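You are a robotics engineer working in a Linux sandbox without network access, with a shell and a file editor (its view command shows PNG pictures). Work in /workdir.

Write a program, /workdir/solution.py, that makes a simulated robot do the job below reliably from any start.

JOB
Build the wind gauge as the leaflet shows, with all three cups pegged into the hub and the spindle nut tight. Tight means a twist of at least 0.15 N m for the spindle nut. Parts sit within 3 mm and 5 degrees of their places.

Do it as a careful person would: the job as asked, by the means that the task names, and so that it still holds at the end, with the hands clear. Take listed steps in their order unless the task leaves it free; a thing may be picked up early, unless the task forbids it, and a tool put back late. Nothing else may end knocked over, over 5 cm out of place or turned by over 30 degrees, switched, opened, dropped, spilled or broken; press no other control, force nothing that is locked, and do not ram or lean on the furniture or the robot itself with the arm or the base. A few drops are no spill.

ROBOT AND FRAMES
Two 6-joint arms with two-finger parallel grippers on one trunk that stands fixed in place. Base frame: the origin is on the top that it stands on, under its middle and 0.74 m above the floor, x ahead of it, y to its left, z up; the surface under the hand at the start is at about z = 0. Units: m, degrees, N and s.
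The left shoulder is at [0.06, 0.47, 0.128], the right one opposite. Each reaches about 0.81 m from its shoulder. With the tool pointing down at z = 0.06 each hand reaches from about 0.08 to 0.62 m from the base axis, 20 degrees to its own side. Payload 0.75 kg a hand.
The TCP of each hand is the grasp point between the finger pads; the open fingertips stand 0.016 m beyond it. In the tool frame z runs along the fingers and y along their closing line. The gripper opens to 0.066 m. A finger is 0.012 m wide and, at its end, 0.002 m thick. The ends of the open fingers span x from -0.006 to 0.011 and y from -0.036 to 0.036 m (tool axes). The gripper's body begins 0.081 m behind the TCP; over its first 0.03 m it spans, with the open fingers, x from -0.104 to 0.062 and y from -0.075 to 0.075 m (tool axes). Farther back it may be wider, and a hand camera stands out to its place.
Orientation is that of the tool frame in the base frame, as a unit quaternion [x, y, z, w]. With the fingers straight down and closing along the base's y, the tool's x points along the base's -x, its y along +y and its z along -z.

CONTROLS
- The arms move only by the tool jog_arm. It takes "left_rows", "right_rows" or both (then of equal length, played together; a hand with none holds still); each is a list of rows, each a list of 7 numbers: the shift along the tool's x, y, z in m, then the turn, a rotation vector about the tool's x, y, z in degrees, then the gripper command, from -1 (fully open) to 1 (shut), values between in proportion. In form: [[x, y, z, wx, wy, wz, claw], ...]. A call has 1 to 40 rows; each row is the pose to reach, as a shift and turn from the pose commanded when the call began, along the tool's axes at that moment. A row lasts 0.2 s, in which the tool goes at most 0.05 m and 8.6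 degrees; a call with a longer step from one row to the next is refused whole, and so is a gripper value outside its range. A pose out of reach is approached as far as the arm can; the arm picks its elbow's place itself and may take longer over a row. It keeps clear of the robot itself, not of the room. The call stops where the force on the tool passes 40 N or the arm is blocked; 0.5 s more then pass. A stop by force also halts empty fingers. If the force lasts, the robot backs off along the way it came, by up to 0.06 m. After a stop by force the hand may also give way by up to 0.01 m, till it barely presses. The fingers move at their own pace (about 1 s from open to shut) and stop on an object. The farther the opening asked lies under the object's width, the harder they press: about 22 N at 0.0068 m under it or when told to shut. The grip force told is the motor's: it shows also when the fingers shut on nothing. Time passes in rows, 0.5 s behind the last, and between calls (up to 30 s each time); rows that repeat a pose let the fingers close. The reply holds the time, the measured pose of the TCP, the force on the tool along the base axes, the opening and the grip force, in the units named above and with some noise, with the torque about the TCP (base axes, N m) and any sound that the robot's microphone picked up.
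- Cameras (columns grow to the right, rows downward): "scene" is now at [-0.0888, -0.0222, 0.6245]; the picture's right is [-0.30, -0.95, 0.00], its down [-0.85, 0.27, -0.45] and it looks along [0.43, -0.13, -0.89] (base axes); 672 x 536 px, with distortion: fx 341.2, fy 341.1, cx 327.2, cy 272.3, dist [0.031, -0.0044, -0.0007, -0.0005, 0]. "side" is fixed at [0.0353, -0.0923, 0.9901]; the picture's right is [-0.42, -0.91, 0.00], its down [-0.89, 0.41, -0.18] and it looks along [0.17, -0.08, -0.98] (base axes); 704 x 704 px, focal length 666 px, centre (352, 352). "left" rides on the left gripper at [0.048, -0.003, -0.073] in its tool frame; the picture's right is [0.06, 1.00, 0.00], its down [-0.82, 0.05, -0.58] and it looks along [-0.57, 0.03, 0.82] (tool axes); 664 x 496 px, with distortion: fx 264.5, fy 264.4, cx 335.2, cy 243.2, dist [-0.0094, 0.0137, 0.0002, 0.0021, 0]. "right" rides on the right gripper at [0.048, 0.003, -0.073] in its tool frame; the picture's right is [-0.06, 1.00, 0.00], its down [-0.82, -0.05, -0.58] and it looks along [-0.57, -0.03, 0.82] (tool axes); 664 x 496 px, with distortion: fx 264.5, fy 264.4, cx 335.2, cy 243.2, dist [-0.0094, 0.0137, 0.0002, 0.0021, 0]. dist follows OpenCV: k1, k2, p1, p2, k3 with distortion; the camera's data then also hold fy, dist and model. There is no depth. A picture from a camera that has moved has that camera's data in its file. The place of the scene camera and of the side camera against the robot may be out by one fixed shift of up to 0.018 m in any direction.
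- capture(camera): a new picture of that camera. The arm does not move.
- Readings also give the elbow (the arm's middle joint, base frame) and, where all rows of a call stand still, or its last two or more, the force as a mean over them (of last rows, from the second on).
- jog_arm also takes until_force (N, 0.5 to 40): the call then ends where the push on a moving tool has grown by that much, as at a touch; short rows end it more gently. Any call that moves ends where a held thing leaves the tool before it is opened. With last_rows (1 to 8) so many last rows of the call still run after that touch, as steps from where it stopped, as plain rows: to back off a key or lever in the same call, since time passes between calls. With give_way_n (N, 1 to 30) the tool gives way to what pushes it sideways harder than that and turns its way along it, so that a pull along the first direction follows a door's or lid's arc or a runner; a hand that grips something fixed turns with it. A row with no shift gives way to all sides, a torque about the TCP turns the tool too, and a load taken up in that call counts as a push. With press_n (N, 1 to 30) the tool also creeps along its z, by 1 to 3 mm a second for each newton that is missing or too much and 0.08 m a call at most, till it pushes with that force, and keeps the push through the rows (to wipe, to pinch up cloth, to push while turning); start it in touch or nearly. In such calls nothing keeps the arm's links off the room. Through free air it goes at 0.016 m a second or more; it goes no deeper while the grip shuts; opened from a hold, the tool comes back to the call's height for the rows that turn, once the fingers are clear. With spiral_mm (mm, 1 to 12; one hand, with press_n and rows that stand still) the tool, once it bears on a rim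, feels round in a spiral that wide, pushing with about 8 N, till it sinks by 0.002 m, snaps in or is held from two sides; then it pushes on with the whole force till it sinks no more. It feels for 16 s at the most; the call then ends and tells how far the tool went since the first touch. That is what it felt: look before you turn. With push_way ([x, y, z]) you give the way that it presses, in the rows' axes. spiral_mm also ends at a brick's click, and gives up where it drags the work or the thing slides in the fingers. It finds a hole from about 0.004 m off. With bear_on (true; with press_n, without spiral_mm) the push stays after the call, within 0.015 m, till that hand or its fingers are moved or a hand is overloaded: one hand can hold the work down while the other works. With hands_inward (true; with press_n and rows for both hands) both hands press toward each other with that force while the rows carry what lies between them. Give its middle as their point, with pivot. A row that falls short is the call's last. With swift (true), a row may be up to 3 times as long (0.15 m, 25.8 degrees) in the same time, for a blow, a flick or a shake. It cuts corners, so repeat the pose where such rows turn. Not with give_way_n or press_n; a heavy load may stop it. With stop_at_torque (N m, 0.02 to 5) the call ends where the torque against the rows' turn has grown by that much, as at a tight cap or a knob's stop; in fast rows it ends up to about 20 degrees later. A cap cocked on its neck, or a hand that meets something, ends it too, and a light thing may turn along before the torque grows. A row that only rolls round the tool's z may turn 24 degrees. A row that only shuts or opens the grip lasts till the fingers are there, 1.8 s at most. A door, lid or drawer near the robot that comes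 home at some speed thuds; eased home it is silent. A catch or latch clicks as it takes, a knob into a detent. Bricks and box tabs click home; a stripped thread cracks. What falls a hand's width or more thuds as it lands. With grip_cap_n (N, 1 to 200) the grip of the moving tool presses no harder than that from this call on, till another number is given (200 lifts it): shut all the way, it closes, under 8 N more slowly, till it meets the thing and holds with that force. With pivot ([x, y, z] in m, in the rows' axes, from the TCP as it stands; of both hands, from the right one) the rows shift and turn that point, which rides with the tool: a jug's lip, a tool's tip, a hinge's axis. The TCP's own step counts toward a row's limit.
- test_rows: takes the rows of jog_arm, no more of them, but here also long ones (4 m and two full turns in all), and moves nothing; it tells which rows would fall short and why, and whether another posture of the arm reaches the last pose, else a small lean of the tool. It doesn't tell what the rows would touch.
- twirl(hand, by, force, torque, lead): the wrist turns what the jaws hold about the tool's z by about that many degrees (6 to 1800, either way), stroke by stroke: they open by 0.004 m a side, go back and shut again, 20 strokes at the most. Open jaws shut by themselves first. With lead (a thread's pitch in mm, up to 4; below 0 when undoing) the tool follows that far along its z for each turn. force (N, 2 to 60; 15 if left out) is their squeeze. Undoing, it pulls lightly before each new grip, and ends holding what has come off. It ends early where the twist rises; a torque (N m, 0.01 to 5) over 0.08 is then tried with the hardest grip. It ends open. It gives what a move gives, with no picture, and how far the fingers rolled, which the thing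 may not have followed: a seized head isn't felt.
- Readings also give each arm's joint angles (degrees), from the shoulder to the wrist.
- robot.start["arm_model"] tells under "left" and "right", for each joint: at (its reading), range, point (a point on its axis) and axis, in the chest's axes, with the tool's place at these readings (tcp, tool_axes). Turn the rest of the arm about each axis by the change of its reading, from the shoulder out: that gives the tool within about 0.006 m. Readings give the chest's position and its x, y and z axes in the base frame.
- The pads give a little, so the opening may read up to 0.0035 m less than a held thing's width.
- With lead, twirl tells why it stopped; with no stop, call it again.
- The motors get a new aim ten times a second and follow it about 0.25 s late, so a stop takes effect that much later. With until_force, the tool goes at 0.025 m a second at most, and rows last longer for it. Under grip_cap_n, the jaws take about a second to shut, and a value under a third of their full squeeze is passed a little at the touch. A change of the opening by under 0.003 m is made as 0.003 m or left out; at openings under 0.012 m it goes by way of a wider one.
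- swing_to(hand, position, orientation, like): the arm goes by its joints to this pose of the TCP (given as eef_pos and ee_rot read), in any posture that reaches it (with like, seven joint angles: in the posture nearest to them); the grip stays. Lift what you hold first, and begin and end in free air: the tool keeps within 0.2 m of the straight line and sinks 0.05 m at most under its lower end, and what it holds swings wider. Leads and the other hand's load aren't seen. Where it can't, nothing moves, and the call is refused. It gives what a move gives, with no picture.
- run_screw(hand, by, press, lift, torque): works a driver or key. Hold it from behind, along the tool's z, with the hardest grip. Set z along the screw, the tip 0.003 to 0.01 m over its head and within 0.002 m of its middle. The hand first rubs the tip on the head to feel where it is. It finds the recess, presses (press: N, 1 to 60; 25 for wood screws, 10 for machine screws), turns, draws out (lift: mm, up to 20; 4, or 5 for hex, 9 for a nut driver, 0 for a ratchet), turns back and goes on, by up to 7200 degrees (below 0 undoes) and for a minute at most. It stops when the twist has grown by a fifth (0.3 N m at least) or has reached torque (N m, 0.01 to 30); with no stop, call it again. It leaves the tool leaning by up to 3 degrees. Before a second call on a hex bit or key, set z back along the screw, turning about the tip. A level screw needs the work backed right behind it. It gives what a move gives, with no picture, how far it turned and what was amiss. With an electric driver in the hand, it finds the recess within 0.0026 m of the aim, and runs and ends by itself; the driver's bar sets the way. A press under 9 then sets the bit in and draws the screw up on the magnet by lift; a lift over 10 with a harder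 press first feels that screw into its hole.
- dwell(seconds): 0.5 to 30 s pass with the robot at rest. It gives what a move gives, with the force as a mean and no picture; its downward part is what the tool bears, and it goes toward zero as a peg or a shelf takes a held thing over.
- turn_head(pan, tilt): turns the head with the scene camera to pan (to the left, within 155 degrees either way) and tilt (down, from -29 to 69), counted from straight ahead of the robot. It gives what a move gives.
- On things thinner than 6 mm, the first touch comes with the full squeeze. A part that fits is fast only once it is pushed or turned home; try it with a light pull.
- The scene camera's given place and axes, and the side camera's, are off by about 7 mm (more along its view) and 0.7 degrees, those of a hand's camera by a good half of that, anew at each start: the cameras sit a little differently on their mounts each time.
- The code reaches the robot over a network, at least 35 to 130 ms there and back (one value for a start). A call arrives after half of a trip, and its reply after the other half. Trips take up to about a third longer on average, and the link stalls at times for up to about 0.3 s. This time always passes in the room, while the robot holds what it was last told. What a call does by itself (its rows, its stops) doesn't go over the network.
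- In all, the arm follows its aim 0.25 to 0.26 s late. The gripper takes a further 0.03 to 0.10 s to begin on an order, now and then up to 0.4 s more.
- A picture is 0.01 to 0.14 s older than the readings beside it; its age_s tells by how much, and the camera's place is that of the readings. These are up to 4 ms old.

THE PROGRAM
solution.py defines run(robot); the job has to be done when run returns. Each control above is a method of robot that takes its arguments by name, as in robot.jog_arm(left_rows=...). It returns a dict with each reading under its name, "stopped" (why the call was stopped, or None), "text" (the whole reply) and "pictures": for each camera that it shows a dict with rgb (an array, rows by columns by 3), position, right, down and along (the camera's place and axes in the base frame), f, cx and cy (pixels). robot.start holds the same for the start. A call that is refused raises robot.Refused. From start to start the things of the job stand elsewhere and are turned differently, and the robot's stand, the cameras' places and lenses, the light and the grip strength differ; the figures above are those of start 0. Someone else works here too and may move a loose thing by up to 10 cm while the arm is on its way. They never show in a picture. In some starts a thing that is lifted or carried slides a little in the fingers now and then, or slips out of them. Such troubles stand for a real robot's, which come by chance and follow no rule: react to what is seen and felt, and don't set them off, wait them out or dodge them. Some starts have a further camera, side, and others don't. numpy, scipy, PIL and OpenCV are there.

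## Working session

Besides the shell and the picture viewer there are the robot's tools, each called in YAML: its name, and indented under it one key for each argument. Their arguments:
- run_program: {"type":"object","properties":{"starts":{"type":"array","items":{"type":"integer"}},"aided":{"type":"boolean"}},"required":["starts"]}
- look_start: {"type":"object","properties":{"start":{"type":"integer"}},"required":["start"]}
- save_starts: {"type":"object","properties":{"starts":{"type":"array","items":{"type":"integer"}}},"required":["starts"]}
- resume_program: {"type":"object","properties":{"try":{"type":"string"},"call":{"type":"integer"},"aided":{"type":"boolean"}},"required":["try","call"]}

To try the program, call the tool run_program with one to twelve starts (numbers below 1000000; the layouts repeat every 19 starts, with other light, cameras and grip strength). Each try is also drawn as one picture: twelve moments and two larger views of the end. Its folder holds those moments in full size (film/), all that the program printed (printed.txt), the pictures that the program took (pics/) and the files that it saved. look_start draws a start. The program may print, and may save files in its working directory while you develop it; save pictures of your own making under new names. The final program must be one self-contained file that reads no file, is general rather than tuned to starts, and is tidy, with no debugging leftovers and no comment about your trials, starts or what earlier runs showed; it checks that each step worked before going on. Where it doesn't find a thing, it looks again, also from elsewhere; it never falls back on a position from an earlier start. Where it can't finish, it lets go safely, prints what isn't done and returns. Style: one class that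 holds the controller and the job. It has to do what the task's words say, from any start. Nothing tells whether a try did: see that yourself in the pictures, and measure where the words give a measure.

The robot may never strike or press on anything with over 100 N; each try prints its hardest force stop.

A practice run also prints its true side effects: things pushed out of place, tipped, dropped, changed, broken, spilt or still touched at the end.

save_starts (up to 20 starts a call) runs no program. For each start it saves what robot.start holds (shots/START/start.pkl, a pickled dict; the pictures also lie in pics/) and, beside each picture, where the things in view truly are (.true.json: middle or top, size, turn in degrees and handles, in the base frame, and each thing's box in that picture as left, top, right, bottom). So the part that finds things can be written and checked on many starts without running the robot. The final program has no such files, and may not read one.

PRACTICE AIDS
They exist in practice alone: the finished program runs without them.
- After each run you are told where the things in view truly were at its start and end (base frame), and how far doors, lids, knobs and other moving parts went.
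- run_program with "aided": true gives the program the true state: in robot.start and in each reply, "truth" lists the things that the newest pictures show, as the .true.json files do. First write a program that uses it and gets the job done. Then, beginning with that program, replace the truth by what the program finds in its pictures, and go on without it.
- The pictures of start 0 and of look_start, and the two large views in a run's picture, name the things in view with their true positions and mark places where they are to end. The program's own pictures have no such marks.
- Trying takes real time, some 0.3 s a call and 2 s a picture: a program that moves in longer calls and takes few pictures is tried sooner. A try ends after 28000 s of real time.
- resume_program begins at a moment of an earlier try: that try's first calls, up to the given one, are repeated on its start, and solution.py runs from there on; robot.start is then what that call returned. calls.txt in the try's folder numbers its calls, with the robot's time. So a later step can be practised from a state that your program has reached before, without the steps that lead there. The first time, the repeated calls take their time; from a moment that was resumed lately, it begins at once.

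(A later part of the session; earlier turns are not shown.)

```bash
cd /workdir && cat src/c_vision.py src/d_motion.py
```

```text
# ---------------------------------------------------------------- pictures


def soft(x, at, width):
    return 1 / (1 + np.exp(np.clip((at - x) / width, -30, 30)))


def likeness(rgb, colour):
    """From 0 to 1: how much each pixel looks like the colour."""
    r, g, b = np.moveaxis(np.log(np.maximum(rgb, 0) + 6), -1, 0)
    top, redness = rgb.max(-1), r - g - 0.55 * (g - b)
    if colour == 'red':
        return soft(redness, 0.3, 0.04)
    if colour == 'green':
        return soft(-redness, 0.09, 0.03)
    neutral = soft(redness, -0.15, 0.03) * soft(-redness, -0.3, 0.04)
    warmth = r - b + np.clip((top - 160) / 400, 0, 0.1)  # bright wood looks paler
    if colour == 'wood':
        return neutral * soft(warmth, 0.46, 0.04) * soft(top, 60, 8)
    if colour in ('white', 'steel'):
        return neutral * soft(-warmth, -0.44, 0.04) * soft(top, 85, 8) + (colour == 'steel') * soft(redness, 0.2, 0.04)
    glare = soft(b - r, 0, 0.025) * soft(-top, -190, 10)  # on black, it is a cool grey
    return neutral * np.maximum(soft(40 * np.clip(b - r, -0.8, 0) - top, -88, 8), glare)


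def camera_pose(picture):
    axes = np.column_stack([picture['right'], picture['down'], picture['along']])
    return pose(Rotation.from_matrix(axes).as_matrix(), picture['position'])


def make_view(picture):
    """A picture with its lens and place; its colours are balanced on the wooden table."""
    rgb = picture['rgb'].astype(np.float32)
    r, g, b = np.moveaxis(np.log(rgb + 6), -1, 0)
    wood = (r - g > 0.12) & (r - g < 0.5) & (g - b > 0.25) & (g - b < 0.7) & (rgb[..., 1] > 70)
    if wood.mean() > 0.03:
        rgb = rgb * (np.float32([168, 124, 80]) / np.median(rgb[wood], axis=0))
    K = np.array([[picture['f'], 0, picture['cx'] - 0.5], [0, picture.get('fy', picture['f']), picture['cy'] - 0.5], [0, 0, 1]])
    return Record(rgb=rgb, T=camera_pose(picture), K=K, dist=np.array(picture.get('dist', np.zeros(5)), float), blockers=[], maps={})


def project(view, P):
    """Pixels of points in the camera's frame."""
    z = np.maximum(P[..., 2], 1e-4)
    x, y = P[..., 0] / z, P[..., 1] / z
    k1, k2, p1, p2, k3 = view.dist
    r2 = np.minimum(x * x + y * y, 3.0)
    k = 1 + r2 * (k1 + r2 * (k2 + r2 * k3))
    return np.stack([view.K[0, 0] * (x * k + 2 * p1 * x * y + p2 * (r2 + 2 * x * x)) + view.K[0, 2],
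                     view.K[1, 1] * (y * k + p1 * (r2 + 2 * y * y) + 2 * p2 * x * y) + view.K[1, 2]], -1)


def on_level(view, uv, z):
    """The points at height z that pixels show."""
    xy = cv2.undistortPoints(np.asarray(uv, float).reshape(-1, 1, 2), view.K, view.dist).reshape(-1, 2)
    rays = np.column_stack([xy, np.ones(len(xy))]) @ view.T[:3, :3].T
    return view.T[:3, 3] + rays * ((z - view.T[2, 3]) / np.minimum(rays[:, 2:], -1e-3))


def sample(image, uv):
    uv = np.clip(uv, -5, 5000).astype(np.float32)
    return cv2.remap(image, uv[..., 0], uv[..., 1], cv2.INTER_LINEAR, borderMode=cv2.BORDER_REPLICATE)


def outline(view, shape, T, blockers=(), spacing=3.0):
    """Points on the edges that a camera sees of a shape at T, behind blockers; all poses in the camera's frame."""
    eye = inv(T)[:3, 3]
    A, B = shape.V[shape.E[:, 0]], shape.V[shape.E[:, 1]]
    painted = np.all(shape.N[:, 0] == shape.N[:, 1], 1) & (shape.colours != '')
    facing = np.einsum('ijk,ik->ij', shape.N, unit(eye - A)) > 0.3 * painted[:, None]
    rim = facing[:, 0] != facing[:, 1]
    e = np.flatnonzero((rim | shape.sharp & facing[:, 0]) & (apply(T, A)[:, 2] > 0.01) & (apply(T, B)[:, 2] > 0.01))
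    length = np.minimum(norm(project(view, apply(T, A[e])) - project(view, apply(T, B[e]))), 900)
    ends = np.cumsum(length)
    s = np.arange(spacing / 2, ends[-1] if len(e) else 0, spacing)
    i = np.searchsorted(ends, s)
    t, e = 1 - (ends[i] - s) / length[i], e[i]
    P = A[e] + t[:, None] * (B[e] - A[e])
    uv = project(view, apply(T, P))
    whole = ~hits(shape, eye, P, -1e-4) & (np.minimum(t, 1 - t) * length[i] > 1.5 * (length[i] > 12))
    ok = whole & (uv > 4).all(1) & (uv < np.array(view.rgb.shape[1::-1]) - 5).all(1)
    for other, place in blockers:
        M = inv(place) @ T
        ok &= ~hits(other, apply(M, eye), apply(M, P - 1.2 * MM * unit(P - eye)), 0.8 * MM)
    e, P, uv = e[ok], P[ok], uv[ok]
    side = unit(np.cross(B[e] - A[e], P - eye))
    side *= np.where(np.sum(side * shape.N[e].sum(1), 1) * rim[e] < 0, -1, 1)[:, None]
    n = unit(project(view, apply(T, P + 1e-5 * unit(B[e] - A[e]))) - uv)[:, ::-1] * [1, -1]
    n *= np.sign(np.sum(n * (project(view, apply(T, P + 1e-5 * side)) - uv), 1))[:, None]
    outer = rim[e] & ~hits(shape, eye, P + 2 * side * norm(P - eye)[:, None] / view.K[0, 0], upto=9.0)
    return Record(P=P, uv=uv, n=n, outer=outer | painted[e], colours=shape.colours[e], shown=ok.sum() / max(whole.sum(), 1))


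def find_edges(view, line, reach):
    """How far along its normal each point of an outline finds an edge, and how clear that edge is."""
    s = np.arange(-reach - 3, reach + 3.1, 0.5)
    at = line.uv[:, None] + s[:, None] * line.n[:, None]
    c = np.mean([sample(view.rgb, at + k * line.n[:, None, ::-1] * [1, -1]) for k in (-1, 0, 1)], axis=0)
    root = 20 * np.sqrt(c + 4)
    step = sum(norm(np.roll(root, k, 1) - np.roll(root, -k, 1)) for k in (1, 2)) / 2
    fits = np.full(step.shape, 0.5)
    for colour in set(line.colours[line.outer]) - {'any', 'steel'}:
        m = line.outer & (line.colours == colour)
        like = likeness(c[m], colour)
        fits[m] = np.roll(like, 4, 1) * (1 - 0.8 * np.roll(like, -4, 1))
    peak = (step >= np.roll(step, 1, 1)) & (step > np.roll(step, -1, 1)) & (np.abs(s) <= reach) & (step > 5)
    clear = fits * peak * step / (step + 25)
    best = np.argmax(clear * np.exp(-0.7 * (s / reach) ** 2), 1).clip(1, len(s) - 2)
    rows = np.arange(len(best))
    a, b, d = step[rows, best - 1], step[rows, best], step[rows, best + 1]
    return s[best] + 0.25 * np.clip((d - a) / np.maximum(2 * b - a - d, 1e-6), -1, 1), clear[rows, best]


def fit_edges(terms, spread, reaches, slack=0.0):
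    """Fits numbers x, which spread so much about zero, till outlines lie on edges.

    A term is (view, shape, pose in the camera's frame as a function of x, blockers). Blur may swell each outline a little,
    and each view may be out by about slack pixels. Gives x and the share of the outlines that found an edge.
    """
    n, views = len(spread), np.unique([id(term[0]) for term in terms])
    prior = np.diag(1 / np.square(np.r_[spread, [0.15] * len(terms), [slack + 0.001] * 2 * len(views)]))
    x, found = np.zeros(len(prior)), []
    for reach in reaches:
        rows, found = [], []
        for (view, shape, place, blockers), own in zip(terms, np.eye(len(terms))):
            line = outline(view, shape, place(x[:n]), blockers)
            if line.outer.sum() >= 8:
                J = [np.sum((project(view, apply(place(x[:n] + 1e-6 * e), line.P)) - line.uv) * line.n, 1) / 1e-6 for e in np.eye(n)]
                flaws = np.column_stack([np.outer(line.outer, own), np.kron(views == id(view), line.n)])
                line.uv += (flaws @ x[n:])[:, None] * line.n
                off, clear = find_edges(view, line, reach)
                rows.append((np.column_stack([*J, flaws]), off, clear * (line.outer | (reach < 2.6))))
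                found.extend((short_of(1, (off / 1.45) ** 2) * (clear > 0.12))[line.outer])
        if not rows:
            break
        J, off, clear = map(np.concatenate, zip(*rows))
        step = 0 * x
        for k in range(1, 6):
            w = clear / (1 + ((off - J @ step) / max(0.5, reach * 0.6 ** k)) ** 2) ** 2 / max(1, reach / 2) ** 2
            step = np.linalg.solve(prior + J.T @ (J * w[:, None]), J.T @ (w * off) - prior @ x)
        x = x + step
    return x[:n], sum(found) / max(len(found), 20)


def colour_map(view, colour, blur):
    if (colour, blur) not in view.maps:
        view.maps[colour, blur] = cv2.GaussianBlur(likeness(view.rgb, colour).astype(np.float32), (0, 0), blur)
    return view.maps[colour, blur]


def contrasts(view, shape, T, shifts, blockers=(), blur=1.5):
    """For each shift of a shape at T (camera's frame): how much more of its colours is within its outline than around."""
    line, total = outline(view, shape, T, blockers), np.zeros(len(shifts))
    use = np.flatnonzero(line.outer & (line.colours != 'any'))
    use = use[::1 + len(use) // 70]
    for colour in set(line.colours[use]):
        own, like = use[line.colours[use] == colour], colour_map(view, colour, blur)
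        uv, depth = project(view, apply(T, line.P[own]) + shifts[:, None]), (blur + 0.7) * line.n[own]
        total += np.sum(sample(like, uv - depth) - sample(like, uv + depth), 1)
    return total * line.shown / max(len(use), 12)


STILL = np.zeros((1, 3))  # no shift
CELL = 2.5 * MM
TABLE = np.dstack(np.meshgrid(np.arange(-0.08, 0.66, CELL), np.arange(-0.76, 0.5, CELL)))


def from_above(view, colour, z):
    """A map of the table: how much the view shows the colour at height z."""
    P = apply(inv(view.T), np.dstack([TABLE, np.full(TABLE.shape[:2], z)]))
    uv = project(view, P)
    seen = (P[..., 2] > 0.4 * norm(P)) & (uv > 0).all(-1) & (uv < view.rgb.shape[1::-1]).all(-1)
    return sample(likeness(view.rgb, colour).astype(np.float32), uv) * seen


def ring_mean(image, inner, outer):
    steps = span(outer, CELL)
    r = np.hypot(steps[:, None], steps)
    kernel = (r >= inner) & (r <= outer)
    return cv2.filter2D(image, -1, kernel / kernel.sum())


def spots(view, colour, radius, z=0.012):
    """The places, likeliest first, where a view shows a patch of this colour and size with wood or the foot around it."""
    around = ring_mean(from_above(view, 'wood', z) + from_above(view, 'green', z), 1.3 * radius + 5 * MM, 1.6 * radius + 11 * MM)
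    score = ring_mean(from_above(view, colour, z), 0, radius) * around ** 3
    peaks = (score == cv2.dilate(score, np.ones((15, 15)))) & (score > 0.05)
    peaks[[0, 1, -2, -1]] = peaks[:, [0, 1, -2, -1]] = False
    return [np.r_[xy, z] for xy in TABLE[peaks][np.argsort(-score[peaks])]]


# ---------------------------------------------------------------- the controller and the job

TIGHT, FIRM = 0.15, 0.22  # the least twist on the nut and the one aimed for, in N m
STROKE = 290  # degrees
WALL = 0.58  # the arms go no farther to the left than the robot's own base
PARKED = {'left': [0.3, 0.42, 0.25], 'right': [0.3, -0.47, 0.25]}
ORDER = ('bearing', 'hub', 'cup', 'cup', 'cup', 'cap', 'nut')
TRUNK = np.vstack([lathe(*[(58 if z < 90 else 35, z) for z in range(0, 600, 20)], n=24) * MM]
                  + [lathe(*[(100 if z < 30 else 70, z) for z in range(0, 190, 20)], n=24) * MM + SHOULDER[hand] * [1, 1, 0] for hand in SIDE])


class Setback(Exception):
    """A step did not work out."""


class WindGaugeBuilder:
    def __init__(self, robot):
        self.robot = robot
        self.arms = {hand: Record(hand=hand, base=SHOULDER[hand], offset=np.zeros(6), trim=np.zeros((2, 6)), claw=-1.0,
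                                  held=None, hold=None, parked=False, adrift=True) for hand in SIDE}
        self.left, self.right = self.arms['left'], self.arms['right']
        self.note(robot.start)
        for arm in self.arms.values():
            arm.mount = inv(self.tool(arm)) @ camera_pose(robot.start['pictures'][arm.hand])
            arm.aim = self.command(arm, arm.read)
        self.things, self.boards, self.fixtures = [], [], [TRUNK]
        self.foot, self.scene_shift, self.calibrated, self.tight = None, np.zeros(3), False, False
        self.setbacks, self.dice = 0, np.random.default_rng(0)

    # ------------------------------------------------------------ readings

    def note(self, reply):
        """Takes in a reply; the joint angles are refined by the finer reading of the tool's pose."""
        for hand, arm in self.arms.items():
            q = DEG * np.delete(reply[hand + '_joint angles'], 2) * mirror(hand)
            told = pose(Rotation.from_quat(reply[hand + '_ee_rot']).as_matrix(), reply[hand + '_eef_pos'])
            frames, weight = links(SHOULDER[hand], q), np.repeat([1 / (0.1 * MM), 1 / (0.05 * DEG)], 3)
            A = np.vstack([jacobian(frames, frames[-1][:3, 3]) * weight[:, None], np.eye(6) / (0.04 * DEG)])
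            arm.read = q + np.linalg.lstsq(A, np.r_[gap(frames[-1], told) * weight, np.zeros(6)], rcond=None)[0]
            arm.opening, arm.twist = max(reply[hand + '_grip_width'], 0.0), reply[hand + '_torque'][2]
        return reply

    def after_move(self, arm, reply, in_contact=False):
        """Keeps track of the commanded pose and of what the hand holds."""
        self.note(reply)
        if reply['stopped'] or in_contact:
            arm.aim, arm.adrift = self.command(arm, self.joints(arm)), True
        if arm.held and arm.opening < 0.5 * PARTS[arm.held.kind].width:
            lost, arm.held = arm.held, None
            self.forget(lost)
            raise Setback(f'the {lost.kind} slipped out of the fingers')
        return reply

    @staticmethod
    def joints(arm):
        return arm.read + arm.offset

    def tool(self, arm):
        return tool_at(arm.base, self.joints(arm))

    def forget(self, thing):
        self.things = [t for t in self.things if t is not thing]

    def parts(self, kind, fitted):
        return [t for t in self.things if t.kind == kind and t.fitted == fitted]

    def doubtful(self):
        """The parts on the gauge that are not known to sit right."""
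        return [t for t in self.things if not t.fitted and t.T[2, 3] > 0.07 and t is not self.left.held and t is not self.right.held]

    # ------------------------------------------------------------ moving

    @staticmethod
    def command(arm, q, way=0.0):
        """The pose to ask for so that the soft joints, moving that way, end at q."""
        lead = sag(q) + way * (FRICTION + np.where(way > 0, arm.trim[0], arm.trim[1]))
        return tool_at(SHOULDER[arm.hand], q - arm.offset + lead)

    def jog(self, arm, aims, **options):
        """Plays commanded poses as rows."""
        path = []
        for A, B in zip([arm.aim] + aims, aims):
            step = gap(A, B)
            count = int(max(norm(step[:3]) / 0.045, norm(step[3:]) / (8.2 * DEG))) + 1
            path += [moved(A, step * (k + 1) / count) for k in range(count)]
        while path:
            steps = [inv(arm.aim) @ T for T in path[:40]]
            rows = [[*map(float, D[:3, 3]), *map(float, rotvec(D) / DEG), float(arm.claw)] for D in steps]
            reply = self.robot.jog_arm(**{arm.hand + '_rows': rows}, **options)
            arm.aim, path = path[:40][-1], path[40:]
            if self.after_move(arm, reply, 'press_n' in options)['stopped']:
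                break
        return reply

    def swing(self, arm, q, returning=False):
        """Moves all joints evenly to these angles, and back again if the arm is stopped."""
        start = self.joints(arm)
        way = np.sign(q - start)
        aims = [self.command(arm, p, way) for p in np.linspace(start, q, 40)]
        rows = np.cumsum([0] + [max(norm(step[:3]) / 0.035, norm(step[3:]) / (6.8 * DEG)) for step in map(gap, aims, aims[1:])])
        ends = np.interp(np.linspace(0, rows[-1], 2 + int(rows[-1]))[1:], rows, np.linspace(0, 1, 40))
        reply = self.jog(arm, [self.command(arm, start + t * (q - start), way) for t in ends])
        if not reply['stopped'] and (arm.adrift or np.abs(self.joints(arm) - q).max() > 12 * DEG):
            log('resync', arm.hand, (self.joints(arm) - q) / DEG, start / DEG, q / DEG)
            reply = self.robot.swing_to(hand=arm.hand, position=arm.aim[:3, 3].tolist(), like=np.insert(q * mirror(arm.hand) / DEG, 2, 0).tolist(),
                                        orientation=Rotation.from_matrix(arm.aim[:3, :3]).as_quat().tolist())
            arm.adrift = False
            self.after_move(arm, reply)
        if reply['stopped']:
            if not returning:
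                self.swing(arm, start, True)
            raise Setback(f'the {arm.hand} arm was stopped on its way')

    def slide(self, arm, goal, speed=0.06, learn=False):
        """Moves the tool along a straight line."""
        start, q = self.tool(arm), self.joints(arm)
        whole = gap(start, goal)
        count = int(max(norm(whole[:3]) / (0.2 * speed), norm(whole[3:]) / (5 * DEG))) + 1
        aims = []
        for k in range(1, count + 1):
            last, q = q, posture_near(arm.base, moved(start, whole * k / count), q)
            if q is None or np.abs(q - last).max() > 40 * DEG:
                raise Setback(f'the {arm.hand} arm cannot reach that far')
            way = np.clip((q - last) * count / (0.1 * DEG), -1, 1)
            aims.append(self.command(arm, q, way))
        if self.jog(arm, aims + aims[-1:])['stopped']:
            raise Setback(f'the {arm.hand} hand met something')
        if learn:
            short = np.clip((q - self.joints(arm)) * np.sign(way), -0.25 * DEG, 0.25 * DEG) * (np.abs(way) == 1)
            arm.trim = np.clip(arm.trim + 0.8 * short * [way > 0, way < 0], -FRICTION, 0.8 * DEG)

    def settle(self, arm, goal, within=0.6 * MM, tries=7):
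        """Moves the tool through free air and corrects till it is there."""
        for _ in range(tries):
            error = gap(self.tool(arm), goal)
            if norm(error[:3]) < within and norm(error[3:]) < within / 0.08:
                break
            self.slide(arm, goal, learn=True)

    def roll(self, arm, degrees, pivot=0.0, **options):
        """Turns the hand about a line along its fingers, so far along the tool's x."""
        line = shift(pivot * X)
        angles = [*np.linspace(0, degrees, 2 + int(abs(degrees) / 8))[1:], degrees, degrees]
        return self.jog(arm, [arm.aim @ line @ pose(about(Z, a)) @ inv(line) for a in angles], **options)

    def set_jaws(self, arm, opening):
        claw = 1 - 2 * opening / OPEN
        for _ in range(2):
            if claw != arm.claw or opening and abs(arm.opening - opening) > 4 * MM:
                arm.claw = claw
                self.jog(arm, [arm.aim] * 2)

    def grip(self, arm, width):
        """Shuts the fingers, and opens them again unless they then hold something of this width."""
        self.set_jaws(arm, 0)
        if arm.opening > width + 2 * MM:
            self.jog(arm, [arm.aim] * 2)
        log('shut', arm.opening / MM)
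        if abs(arm.opening - width) > 3.5 * MM:
            self.set_jaws(arm, wide(width))
            raise Setback('the fingers did not get hold')

    # ------------------------------------------------------------ keeping clear

    def obstacles(self, *skip):
        skip = (*skip, self.left.held, self.right.held)
        return np.vstack([apply(t.T, t.shape.cloud) for t in self.things if not any(t is s for s in skip)] + self.fixtures)

    def ground(self, P, margin=3 * MM):
        """The height of the table or board under points."""
        on = [(np.abs(apply(inv(T), P)[..., :2]) < SHAPES['board'].V.max(0)[:2] + margin).all(-1) for T in self.boards]
        return BOARD_TOP * np.any(on, axis=0)

    def clearance(self, arm, q, points, opening, load=None):
        """How far the fingers with a load (shape, pose in the hand) and the rest of the arm are from the points, and all from the ground."""
        frames = links(arm.base, q)
        T, elbow, wrist = frames[-1], frames[2][:3, 3], frames[4][:3, 3]
        along = np.clip((points - elbow) @ (wrist - elbow) / FOREARM ** 2, 0, 1)
        forearm = norm(points - elbow - along[:, None] * (wrist - elbow)).min()
        room = np.array([0.04, min(forearm, WALL - elbow[1], WALL - wrist[1]) - 0.05, wrist[2] - 0.06])
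        points = points[norm(points - T[:3, 3]) < 0.27]
        for i, shape, place in [(1, BODY, T)] + [(0, FINGER, T @ F) for F in fingers(opening)] + ([(0, load[0], T @ load[1])] if load else []):
            P, corners = apply(inv(place), points), apply(place, shape.V)
            near = P[((P > shape.V.min(0) - 0.04) & (P < shape.V.max(0) + 0.04)).all(1)]
            room[i] = min(room[i], distance(shape, near).min(initial=0.04), WALL - corners[:, 1].max())
            room[2] = min(room[2], np.min(corners[:, 2] - self.ground(corners)) - 0.008 * i)
        return room

    def effort(self, arm, path, points, opening, below=np.inf):
        """A cost for taking the tool through these poses, and the posture to begin in; none if it costs more than below."""
        best = below, None
        for first in postures(arm.base, path[0]):
            qs = [first]
            for T in path[1:]:
                q = posture_near(arm.base, T, qs[-1])
                if q is not None and np.abs(q - qs[-1]).max() < 50 * DEG:
                    qs.append(q)
            cost = max(map(strain, qs))
            if len(qs) == len(path) and cost < best[0]:
                room = np.min([self.clearance(arm, q, points, opening) for q in qs], axis=0) / MM
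                cost += short_of([12, 30, 1], room) ** 2 @ [1 / 25, 1 / 90, 1 / 4]
                if np.all(room > [0.5, 5, -7]) and cost < best[0]:
                    best = cost, first
        return best

    def travel(self, arm, q):
        """Swings to joint angles by the first way that keeps clear of everything; the other arm makes room first."""
        other = self.left if arm is self.right else self.right
        arm.parked = True
        self.park(other)
        arm.parked = False
        points, start = self.obstacles(), self.joints(arm)
        room = lambda p: self.clearance(arm, p, points, arm.opening, arm.held and (arm.held.shape, arm.hold))
        need = np.min([[0.022, 0.025, 0.07], room(start) - 2 * MM, room(q) - 2 * MM], axis=0)
        ways = [[]] + [[self.raised(arm, p, height) for p in ends] for height in (0.14, 0.2, 0.26, 0.33) for ends in ([start], [q], [start, q])]
        ways += [[*way[:1], self.home(arm), *way[1:]] for way in ways[::3]]
        best = -np.inf, None
        for way in ways:
            stops = [start, *way, q]
            spare = min(np.min(room(p) - need) for a, b in zip(stops, stops[1:])
                        for p in np.linspace(a, b, 2 + int(np.abs(b - a) @ [30, 30, 20, 12, 12, 6])))
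            if spare > best[0]:
                best = spare, stops
            if spare >= 0:
                break
        log('way', len(best[1]), best[0] / MM, need / MM)
        if best[0] < -0.012:
            raise Setback(f'there is no clear way for the {arm.hand} arm')
        for a, b in zip(best[1], best[1][1:]):
            if np.abs(b - a).max() > 0.2 * DEG:
                self.swing(arm, b)

    @staticmethod
    def raised(arm, q, height):
        """The posture lifted toward a height, as far as the arm reaches."""
        T = tool_at(arm.base, q)
        for _ in range(int((height - T[2, 3]) / 0.02)):
            T = shift(0.02 * Z) @ T
            higher = posture_near(arm.base, T, q)
            if higher is None or np.abs(higher - q).max() > 30 * DEG:
                higher = q - [0, 2.5 * DEG, 0, 0, 0, 0]
                T = tool_at(arm.base, higher)
            q = higher
        return q

    @staticmethod
    def home(arm):
        return min(postures(arm.base, pose(down(), PARKED[arm.hand])), key=strain)

    def park(self, arm):
        if not arm.parked:
            self.travel(arm, self.home(arm))
            arm.parked = True
```

```bash
cd /workdir && cat src/e_seeing.py src/f_planning.py
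```

```text
    # ------------------------------------------------------------ seeing

    def look(self, arm):
        """A view from a hand's camera."""
        view = make_view(self.robot.capture(camera=arm.hand)['pictures'][arm.hand])
        view.arm, view.read, view.opening = arm, arm.read, arm.opening
        return self.placed(view)

    @staticmethod
    def placed(view):
        arm = view.arm
        view.T = tool_at(arm.base, view.read + arm.offset) @ arm.mount
        view.blockers = [(FINGER, inv(arm.mount) @ F) for F in fingers(view.opening)]
        return view

    def look_from(self, arm, q):
        self.travel(arm, q)
        self.set_jaws(arm, OPEN)
        self.jog(arm, [arm.aim] * 2)
        return self.look(arm)

    def look_at(self, point, earlier=(), slant=30, away=0.11):
        """A close view of a point at about that slant: by the hand that took the earlier views, and from another side."""
        options, points = [], self.obstacles()
        for arm in self.arms.values():
            toward = heading(point - arm.base)
            for side, lean, roll, more in grid([0, -45, 45], [-20, 0, 20, 40, 60], np.arange(0, 360, 45), [0, 0.04]):
                R = down(toward + side, lean) @ about(Z, roll)
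                T = pose(R, point - R @ [-0.01, 0, away + more])
                eye = apply(T, arm.mount[:3, 3])
                cost = ((angle(eye - point, Z) - slant) / 12) ** 2 + 0.5 * norm(rotvec(R @ self.tool(arm)[:3, :3].T))
                cost += sum(short_of(45, angle(eye - point, v.T[:3, 3] - point)) / 3 + 25 * (v.arm is not arm) for v in earlier)
                options.append((cost + 3 * arm.parked + 100 * more + self.whim(), arm, T, eye))
        best = np.inf, None, None
        for cost, arm, T, eye in sorted(options, key=lambda o: o[0]):
            if cost < best[0]:
                aside = point + 0.02 * np.array([X, Y, -X, -Y])
                cost += 2 * sum(hits(t.shape, apply(inv(t.T), eye), apply(inv(t.T), aside), 5 * MM, 0.7).sum() for t in self.things)
                more, q = self.effort(arm, [T], points, OPEN, best[0] - cost)
                if q is not None and np.all(self.clearance(arm, q, points, OPEN) > [0.02, 0.015, 0.045]):
                    best = cost + more, arm, q
        if best[1] is None:
            raise Setback('no hand can get a view there')
        return self.look_from(*best[1:])

    def whim(self):
        """A chance cost that makes plans vary after setbacks."""
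        return self.dice.random() * min(self.setbacks, 4)

    def blockers(self, view, thing):
        """What may hide a thing in a view."""
        held = {id(arm.held): self.tool(arm) @ arm.hold for arm in self.arms.values() if arm.held}
        return view.blockers + [(t.shape, inv(view.T) @ held.get(id(t), t.T)) for t in self.things if t is not thing]

    def refine(self, thing, T, views, spread, reaches=(6, 4, 3, 2, 2), axes=np.eye(3)):
        """Fits a thing's pose; spread is in mm and degrees along the axes. Gives the pose and the share of the outline found."""
        frame = pose(axes, apply(T, thing.shape.middle))
        at = lambda x: frame @ nudge(x) @ inv(frame) @ T
        in_stand = thing.kind == 'cup' and tilt(T) < 15 and T[2, 3] < 0.025
        terms = [(v, thing.shape, lambda x, v=v: inv(v.T) @ at(x), self.blockers(v, thing) + [(CUP_STAND, inv(v.T) @ T)] * bool(in_stand))
                 for v in views]
        x, share = fit_edges(terms, np.array(spread) * np.repeat([MM, DEG], 3), reaches, len(views) - 1)
        return at(x), share

    def scores(self, thing, views, poses, shifts, blur=1.5):
        """For each pose and each shift of it: how well the thing's colours fill its outline in the views."""
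        return np.mean([[contrasts(v, thing.shape, inv(v.T) @ T, shifts @ v.T[:3, :3], self.blockers(v, thing), blur) for T in poses]
                        for v in views], axis=0)

    def search(self, thing, views, poses, shifts, blur=1.5):
        """The poses, each shifted to where it scores best, with that score; the best first."""
        scores = self.scores(thing, views, poses, shifts, blur)
        return sorted([(row.max(), shift(shifts[row.argmax()]) @ T) for row, T in zip(scores, poses)], key=lambda f: -f[0])

    # ------------------------------------------------------------ calibration

    def scene_views(self):
        """Views from the head, turned to several sides, with both arms out of the way."""
        for pan in (-12, 25, -45):
            self.park(self.left)
            self.park(self.right)
            self.note(self.robot.turn_head(pan=pan, tilt=58))
            view = make_view(self.robot.capture(camera='scene')['pictures']['scene'])
            view.T = shift(self.scene_shift) @ view.T
            view.blockers = [(FINGER, inv(view.T) @ self.tool(arm) @ F) for arm in self.arms.values() for F in fingers(arm.opening)]
            yield view

    def find_foot(self):
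        """Finds the foot from the head; what is built on it is taken to have gone with it."""
        foot = self.foot or Record(kind='foot', shape=SHAPES['foot'], T=np.eye(4), fitted=True)
        for view in self.scene_views():
            for spot in spots(view, 'green', 0.055)[:3]:
                T = self.search(foot, [view], [shift(spot * [1, 1, 0])], grid(span(24, 3), span(24, 3), [0]) * MM)[0][1]
                T, share = self.refine(foot, T, [view], (8, 8, 0.1, 1, 1, 0.01), (4, 3, 2, 2))
                if share > 0.5:
                    if not self.foot:
                        self.foot = foot
                        self.things.append(foot)
                    self.move_gauge(shift((T[:3, 3] - foot.T[:3, 3]) * [1, 1, 0]))
                    return self.find_leaflet(view)
        raise Setback('the foot is not to be seen')

    def find_leaflet(self, view):
        """Finds the leaflet's stand behind the foot, for the arms to keep clear of it."""
        self.things = [t for t in self.things if t.kind != 'leaflet']
        leaflet = Record(kind='leaflet', shape=SHAPES['leaflet'], fitted=False)
        poses = [pose(about(Z, yaw), self.foot.T[:3, 3] + 0.18 * X) for yaw in span(15, 3)]
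        score, T = self.search(leaflet, [view], poses, grid(span(120, 5), span(200, 5), [0]) * MM, 2.5)[0]
        leaflet.T, share = self.refine(leaflet, T, [view], (8, 8, 0.1, 0.1, 0.1, 3), (6, 4, 3, 2))
        log_fit('leaflet', leaflet, [view], share, score)
        self.things.append(leaflet)

    def move_gauge(self, M):
        for thing in [t for t in self.things if t.fitted] + self.doubtful():
            thing.T = M @ thing.T

    @staticmethod
    def fit_mount(arm, views):
        """Finds where the camera truly sits on the hand from the outlines of the fingers."""
        shifts = grid(span(10, 1.5), span(10, 1.5), span(17, 2.5)) * MM
        score = sum(contrasts(v, FINGER, inv(arm.mount) @ F, shifts @ arm.mount[:3, :3], blur=3) for v in views for F in fingers(v.opening))
        mount = shift(-shifts[score.argmax()]) @ arm.mount
        terms = [(v, FINGER, lambda x, F=F: inv(nudge(x) @ mount) @ F, ()) for v in views for F in fingers(v.opening)]
        arm.mount = nudge(fit_edges(terms, [4 * MM] * 3 + [0.1 * DEG] * 3, (8, 5, 3, 3, 3))[0]) @ mount

    def fit_arms(self, sightings):
        """Finds the flaws of the arms with which all sightings agree on one upright foot.

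        A sighting is a view and the foot's pose in it; an arm's flaws are its joints' offsets and shifts of its base and camera.
        """
        spread = np.tile(np.r_[np.array([1, 0.6, 0.6, 4, 2, 3]) * DEG, np.array([2, 6, 1.5, 0.8, 0.8, 0.8]) * MM], 2)

        def errors(x):
            rows = []
            for view, seen in sightings:
                offset, base, camera = np.split(x[2:].reshape(2, 12)[int(view.arm is self.right)], [6, 9])
                T = tool_at(SHOULDER[view.arm.hand] + base, view.read + offset) @ shift(camera) @ view.arm.mount @ seen
                rows += [(apply(T, 0.05 * Z) - [*x[:2], 0.05]) / (0.5 * MM), T[:2, 2] / (0.3 * DEG)]
            return np.concatenate(rows + [x[2:] / spread])

        x = least_squares(errors, np.r_[self.foot.T[:2, 3], 0 * spread], loss='soft_l1', x_scale=0.01).x
        log('cal', len(sightings), np.sqrt(np.mean(errors(x)[:-24].reshape(-1, 5) ** 2, 0)), x[:2] / MM, *(x[2:].reshape(2, 12) * np.repeat([57.3, 1e3], 6)))
        self.move_gauge(shift([*x[:2], 0]) @ inv(self.foot.T))
        for arm, flaws in zip((self.left, self.right), x[2:].reshape(2, 12)):
            arm.offset, arm.base, arm.mount = flaws[:6], SHOULDER[arm.hand] + flaws[6:9], shift(flaws[9:]) @ arm.mount

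    def foot_views(self, arm):
        """Views of the foot from several sides."""
        foot = self.foot.T[:3, 3]
        for side, lean, roll in ((0, 10, 0), (-25, 25, 70), (0, 20, 140), (25, 25, -70), (0, 65, -90), (0, 65, 90)):
            for more in (0, 10, 20, 30):
                R = down(heading(foot - arm.base) + side, lean + more) @ about(Z, roll)
                q = posture_near(arm.base, pose(R, foot + 0.07 * Z - R @ [-0.035, 0, 0.16]), self.joints(arm) * [1, 1, 1, 0, 1, 1])
                if q is not None and abs(q[4]) > 12 * DEG and np.all(self.clearance(arm, q, self.obstacles(), OPEN) > [0.035, 0.035, 0.07]):
                    yield self.look_from(arm, q)
                    break

    def sight_foot(self, views, reach):
        """The sightings of the foot in the views that show it well."""
        for view in map(self.placed, views):
            T = self.search(self.foot, [view], [self.foot.T], grid(span(reach, 4), span(reach, 4), span(reach / 3, 4)) * MM, 3)[0][1]
            T, share = self.refine(self.foot, T, [view], (10, 10, 10, 5, 5, 0.01), (12, 8, 5, 3, 2, 2))
            log('sighting', view.arm.hand, share)
            if share > 0.7:
                yield view, inv(view.T) @ T

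    def calibrate(self):
        """Looks at the foot from several sides with each hand, to learn where the hands and cameras truly are."""
        self.scene_shift = np.zeros(3)
        self.find_foot()
        from_head, views = self.foot.T[:3, 3], []
        for arm in (self.left, self.right):
            own = list(self.foot_views(arm))
            self.fit_mount(arm, own)
            views += own
        for reach in (48, 12):
            sightings = list(self.sight_foot(views, reach))
            self.fit_arms(sightings)
        if any(sum(view.arm is arm for view, _ in sightings) < 3 for arm in self.arms.values()):
            raise Setback('the hands did not get to see the foot well')
        from_hands = self.foot.T[:3, 3]
        self.scene_shift = from_hands - from_head
        self.find_foot()
        log('again', (self.foot.T[:3, 3] - from_hands) / MM)
        if norm(self.foot.T[:3, 3] - from_hands) > 5 * MM:
            raise Setback('the foot has moved meanwhile')
        self.move_gauge(shift(from_hands) @ inv(self.foot.T))

    # ------------------------------------------------------------ finding the parts

    def overviews(self):
        yield from self.scene_views()
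        for x, y in ((0.42, -0.1), (0.42, 0.2), (0.2, 0.2), (0.2, -0.1), (0.25, -0.4), (0.42, -0.4), (0.25, -0.6), (0.05, -0.2), (0.05, 0.2)):
            with suppress(Setback):
                yield self.look_at(np.array([x, y, 0]), slant=10, away=0.23)

    def lacks(self, kind):
        return sum(t.kind == kind for t in self.things) < PARTS[kind].count

    def survey(self):
        """Looks for the parts whose places are not known."""
        missed, views = [], self.overviews()
        while any(map(self.lacks, PARTS)) and (view := next(views, None)):
            for kind in filter(self.lacks, PARTS):
                patience = len(missed) + 4
                for spot in spots(view, SHAPES[kind].colour, PARTS[kind].radius):
                    tried = sum(k == kind and norm(p - spot) < 0.04 for k, p in missed)
                    if self.lacks(kind) and len(missed) < patience and tried < 2 and not self.explained(spot, view):
                        if not self.inspect(kind, spot, view):
                            missed.append((kind, spot))

    def explained(self, spot, view):
        """Whether a view shows a known thing or the robot itself at a spot."""
        sight = apply(inv(view.T), [spot])
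        return norm(TRUNK - spot).min() < 0.02 or any(
            hits(shape, inv(T)[:3, 3], apply(inv(T), sight), 0.007, 1.1)[0] for shape, T in self.blockers(view, self.foot))

    def inspect(self, kind, spot, overview):
        """Looks closely whether a part lies at a spot, and how."""
        thing = Record(kind=kind, shape=SHAPES[kind], fitted=False)
        poses = [pose(R, np.r_[spot[:2] - (R @ thing.shape.heart)[:2], -(thing.shape.V @ R[2]).min()]) for R in PARTS[kind].rests]
        try:
            views = [self.look_at(spot, away=0.13 if kind == 'cup' else 0.11)]
            score, T = self.search(thing, views, poses, grid(span(33, 3), span(33, 3), [6]) * MM, 2.5)[0]
            log('glance', kind, spot / MM, score)
            if score < 0.18:
                return False
            heart = apply(T, thing.shape.heart)
            views.append(self.look_at(apply(T, thing.shape.middle), views, away=0.07 + np.ptp(thing.shape.V[:, 0]) / 2))
        except Setback:
            return False
        found = self.search(thing, views, [shift((heart - spot) * [1, 1, 0]) @ T for T in poses], grid(span(12, 2), span(12, 2), [-1, 4, 9, 14, 19]) * MM, 2)
        rests = [T[2, :3].round(1).tolist() for _, T in found]
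        starts = [T for i, (_, T) in enumerate(found) if rests[:i].count(rests[i]) < 2]
        fits = [self.refine(thing, T, views, (4, 4, 4, 8, 8, 10)) for T in starts[:14]]
        thing.T, share = max(fits, key=lambda fit: fit[1] + self.scores(thing, views, [fit[0]], STILL).item())
        if kind != 'cup' and np.sin(tilt(thing.T) * DEG) < 0.35 * BOARD_TOP / thing.shape.V[:, 0].max() and tilt(thing.T) < 90:
            thing.T, share = self.refine(thing, stood_up(thing.T, thing.shape.middle), views, (4, 4, 4, 0.01, 0.01, 10), (3, 2, 2))
        colour = max(contrasts(v, SEALS if kind == 'bearing' else thing.shape, inv(v.T) @ thing.T, STILL, v.blockers).item() for v in views)
        log_fit('inspect', thing, views, share, [round(f[1], 2) for f in fits], round(found[0][0], 2), colour)
        if share < 0.55 or colour < 0.25 or any(t.kind == kind and norm(apply(t.T, t.shape.middle) - apply(thing.T, t.shape.middle)) < 0.01 for t in self.things):
            return False
        self.things.append(thing)
        self.note_board(thing, overview)
        return True

    def note_board(self, thing, view):
        """The hub on its pin and a cup in its socket tell where their boards are, with the other pin and sockets."""
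        if view is None or thing.kind not in ('hub', 'cup') or tilt(thing.T) > 8 or not 0.004 < thing.T[2, 3] < 0.018:
            return
        frame = pose(about(Z, heading(thing.T[:3, 0])), thing.T[:3, 3] * [1, 1, 0])
        if thing.kind == 'hub':
            frames, middle = [frame @ pose(R) for R in THIRDS], [0.01, 0.005, 0]
            posts = [lathe(*[(4, z) for z in (12, 18, 24)], n=6) + [x, y, 0] for x, y in ((0, 0), (46, -84))]
        else:
            frames, middle = [frame], [0.04, -0.0115, 0]
            posts = [grid(span(10, 5), span(10, 5) + y, (15, 22, 29)) for y in (-95, 0, 95)]
        board = Record(kind='board', shape=SHAPES['board'])
        frame = max(frames, key=lambda F: self.refine(board, F @ shift(middle), [view], (10, 10, 0.1, 0.1, 0.1, 2), (9, 6, 4, 2, 2))[1])
        if not self.ground(frame[:3, 3]):
            self.boards.append(frame @ shift(middle))
            self.fixtures.append(apply(frame, np.vstack(posts) * MM))
    # ------------------------------------------------------------ planning

    def spin(self, degrees):
        """A turn about the spindle."""
        return self.foot.T @ pose(about(Z, degrees)) @ inv(self.foot.T)

    def rotor(self):
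        return self.parts('hub', True) + self.parts('cup', True)

    def free_sockets(self):
        hub, *cups = self.rotor()
        return [hub.T @ S for S in SOCKETS if all(norm(cup.T[:2, 3] - (hub.T @ S)[:2, 3]) > 0.012 for cup in cups)]

    def nearest_seat(self, kind, T):
        """The place on the gauge that a part at T is nearest to."""
        if kind == 'cup':
            return min(self.free_sockets(), key=lambda S: norm(gap(S, T) * [1, 1, 0, 0, 0, 0.01]))
        return self.foot.T @ pose(about(Z, heading(T[:3, 0])), PARTS[kind].seat * Z)

    def seats(self, thing, turns=(0,)):
        """The poses that a part may take on the gauge after a turn of the rotor, with what is then in the way."""
        if thing.kind != 'cup':
            points = self.obstacles(thing)
            return [Record(T=self.foot.T @ pose(about(Z, yaw), PARTS[thing.kind].seat * Z), turn=0, points=points) for yaw in range(0, 360, 15)]
        still, rotor = self.obstacles(thing, *self.rotor()), np.vstack([apply(t.T, t.shape.cloud) for t in self.rotor()])
        return [Record(T=self.spin(by) @ T, turn=by, points=np.vstack([still, apply(self.spin(by), rotor)]))
                for by in turns for T in self.free_sockets()]

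    @staticmethod
    def way_in(kind, T, hold):
        """The tool's poses for putting a held part at T: where the camera sees that place, high and low over it, there, and leaving."""
        there = shift(0.5 * MM * Z) @ T @ inv(hold)
        if kind == 'cup':
            aside = shift(0.055 * Z) @ there @ shift([0.012, 0.025 * there[2, 2], -0.03 * norm(there[:2, 2])])
            return [aside, shift((aside - there)[2, 3] * Z) @ there, shift(0.024 * Z) @ there, there, there @ shift(-0.05 * Z)]
        over = shift((SPINDLE_TIP + 0.02 - T[2, 3]) * Z) @ there
        return [shift(-0.04 * unit(there[:3, 0] * [1, 1, 0])) @ over, over, over, there, over]

    def best_seat(self, arm, kind, hold, seats):
        """The cost, the first posture and the seat with which a part so held is best put on."""
        best = np.inf, None, None
        for seat in seats if hold[2, 2] < 0.2 else ():
            extra = 2 * (seat.turn != 0) + abs(seat.turn) / 200 + self.whim() / 2
            cost, q = self.effort(arm, self.way_in(kind, shift(MM * Z) @ seat.T, hold), seat.points, wide(PARTS[kind].width), best[0] - extra)
            if q is not None:
                best = cost + extra, q, seat
        return best

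    def picks(self, thing, points):
        """The ways to pick up a part, the best first."""
        found, worst = [], np.inf
        for grasp in grasps(thing.kind):
            T = thing.T @ grasp.T
            for arm in self.arms.values() if T[2, 2] < -0.55 or T[2, 3] > 0.07 else ():
                path = [T @ shift(-0.07 * Z), T @ shift(-0.03 * Z), T, shift(0.03 * Z) @ T]
                own = grasp.cost + (angle(T[:3, 2], -Z) / 35) ** 2 + self.whim()
                more, q = self.effort(arm, path, points, wide(grasp.width), worst - own)
                if q is not None:
                    found.append(Record(cost=own + more, arm=arm, thing=thing, grasp=grasp, q=q, seat=None, total=np.inf))
                    worst = min(worst, own + more + 12)
        return sorted(found, key=lambda pick: pick.cost)

    def plan(self, thing, turns=(0,)):
        """The best way to pick up a part; its seat is None where it cannot be put on from that hold."""
        picks, seats, known = self.picks(thing, self.obstacles(thing)), self.seats(thing, turns), {}
        for pick in picks:
            hold = inv(pick.grasp.T)
            key = pick.arm.hand, *np.round(hold[:3, 0 if thing.kind == 'cup' else 2:3], 2).ravel()
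            if key not in known and pick.cost < min(p.total for p in picks):
                known[key] = self.best_seat(pick.arm, thing.kind, hold, seats)
            more, _, pick.seat = known.get(key, (np.inf, None, None))
            pick.total = pick.cost + more
        return min(picks, key=lambda pick: pick.total, default=None)

    def free_places(self, arm):
        """Flat, empty places within an arm's easy reach and beyond the rotor's, the nearest first."""
        P = grid(np.arange(0.14, 0.5, 0.03), np.arange(-0.6, 0.6, 0.03), [0])
        points, reach = self.obstacles(), norm((P - arm.base)[:, :2])
        room = np.min(norm(P[:, None, :2] - points[::3, :2]), axis=1)
        size = np.ptp(arm.held.shape.V[:, 0]) / 2
        cost = (norm(P - self.tool(arm)[:3, 3] * [1, 1, 0]) + 6 * short_of(size + 0.04, room) + 6 * short_of(0.18 + size, norm(P - self.foot.T[:3, 3]))
                + 4 * short_of(0.25, reach) + 4 * short_of(reach, 0.48) + 0.4 * (self.ground(P, size + 0.015) != self.ground(P, -size - 0.015)))
        P[:, 2] = self.ground(P)
        return P[np.argsort(cost)]
```

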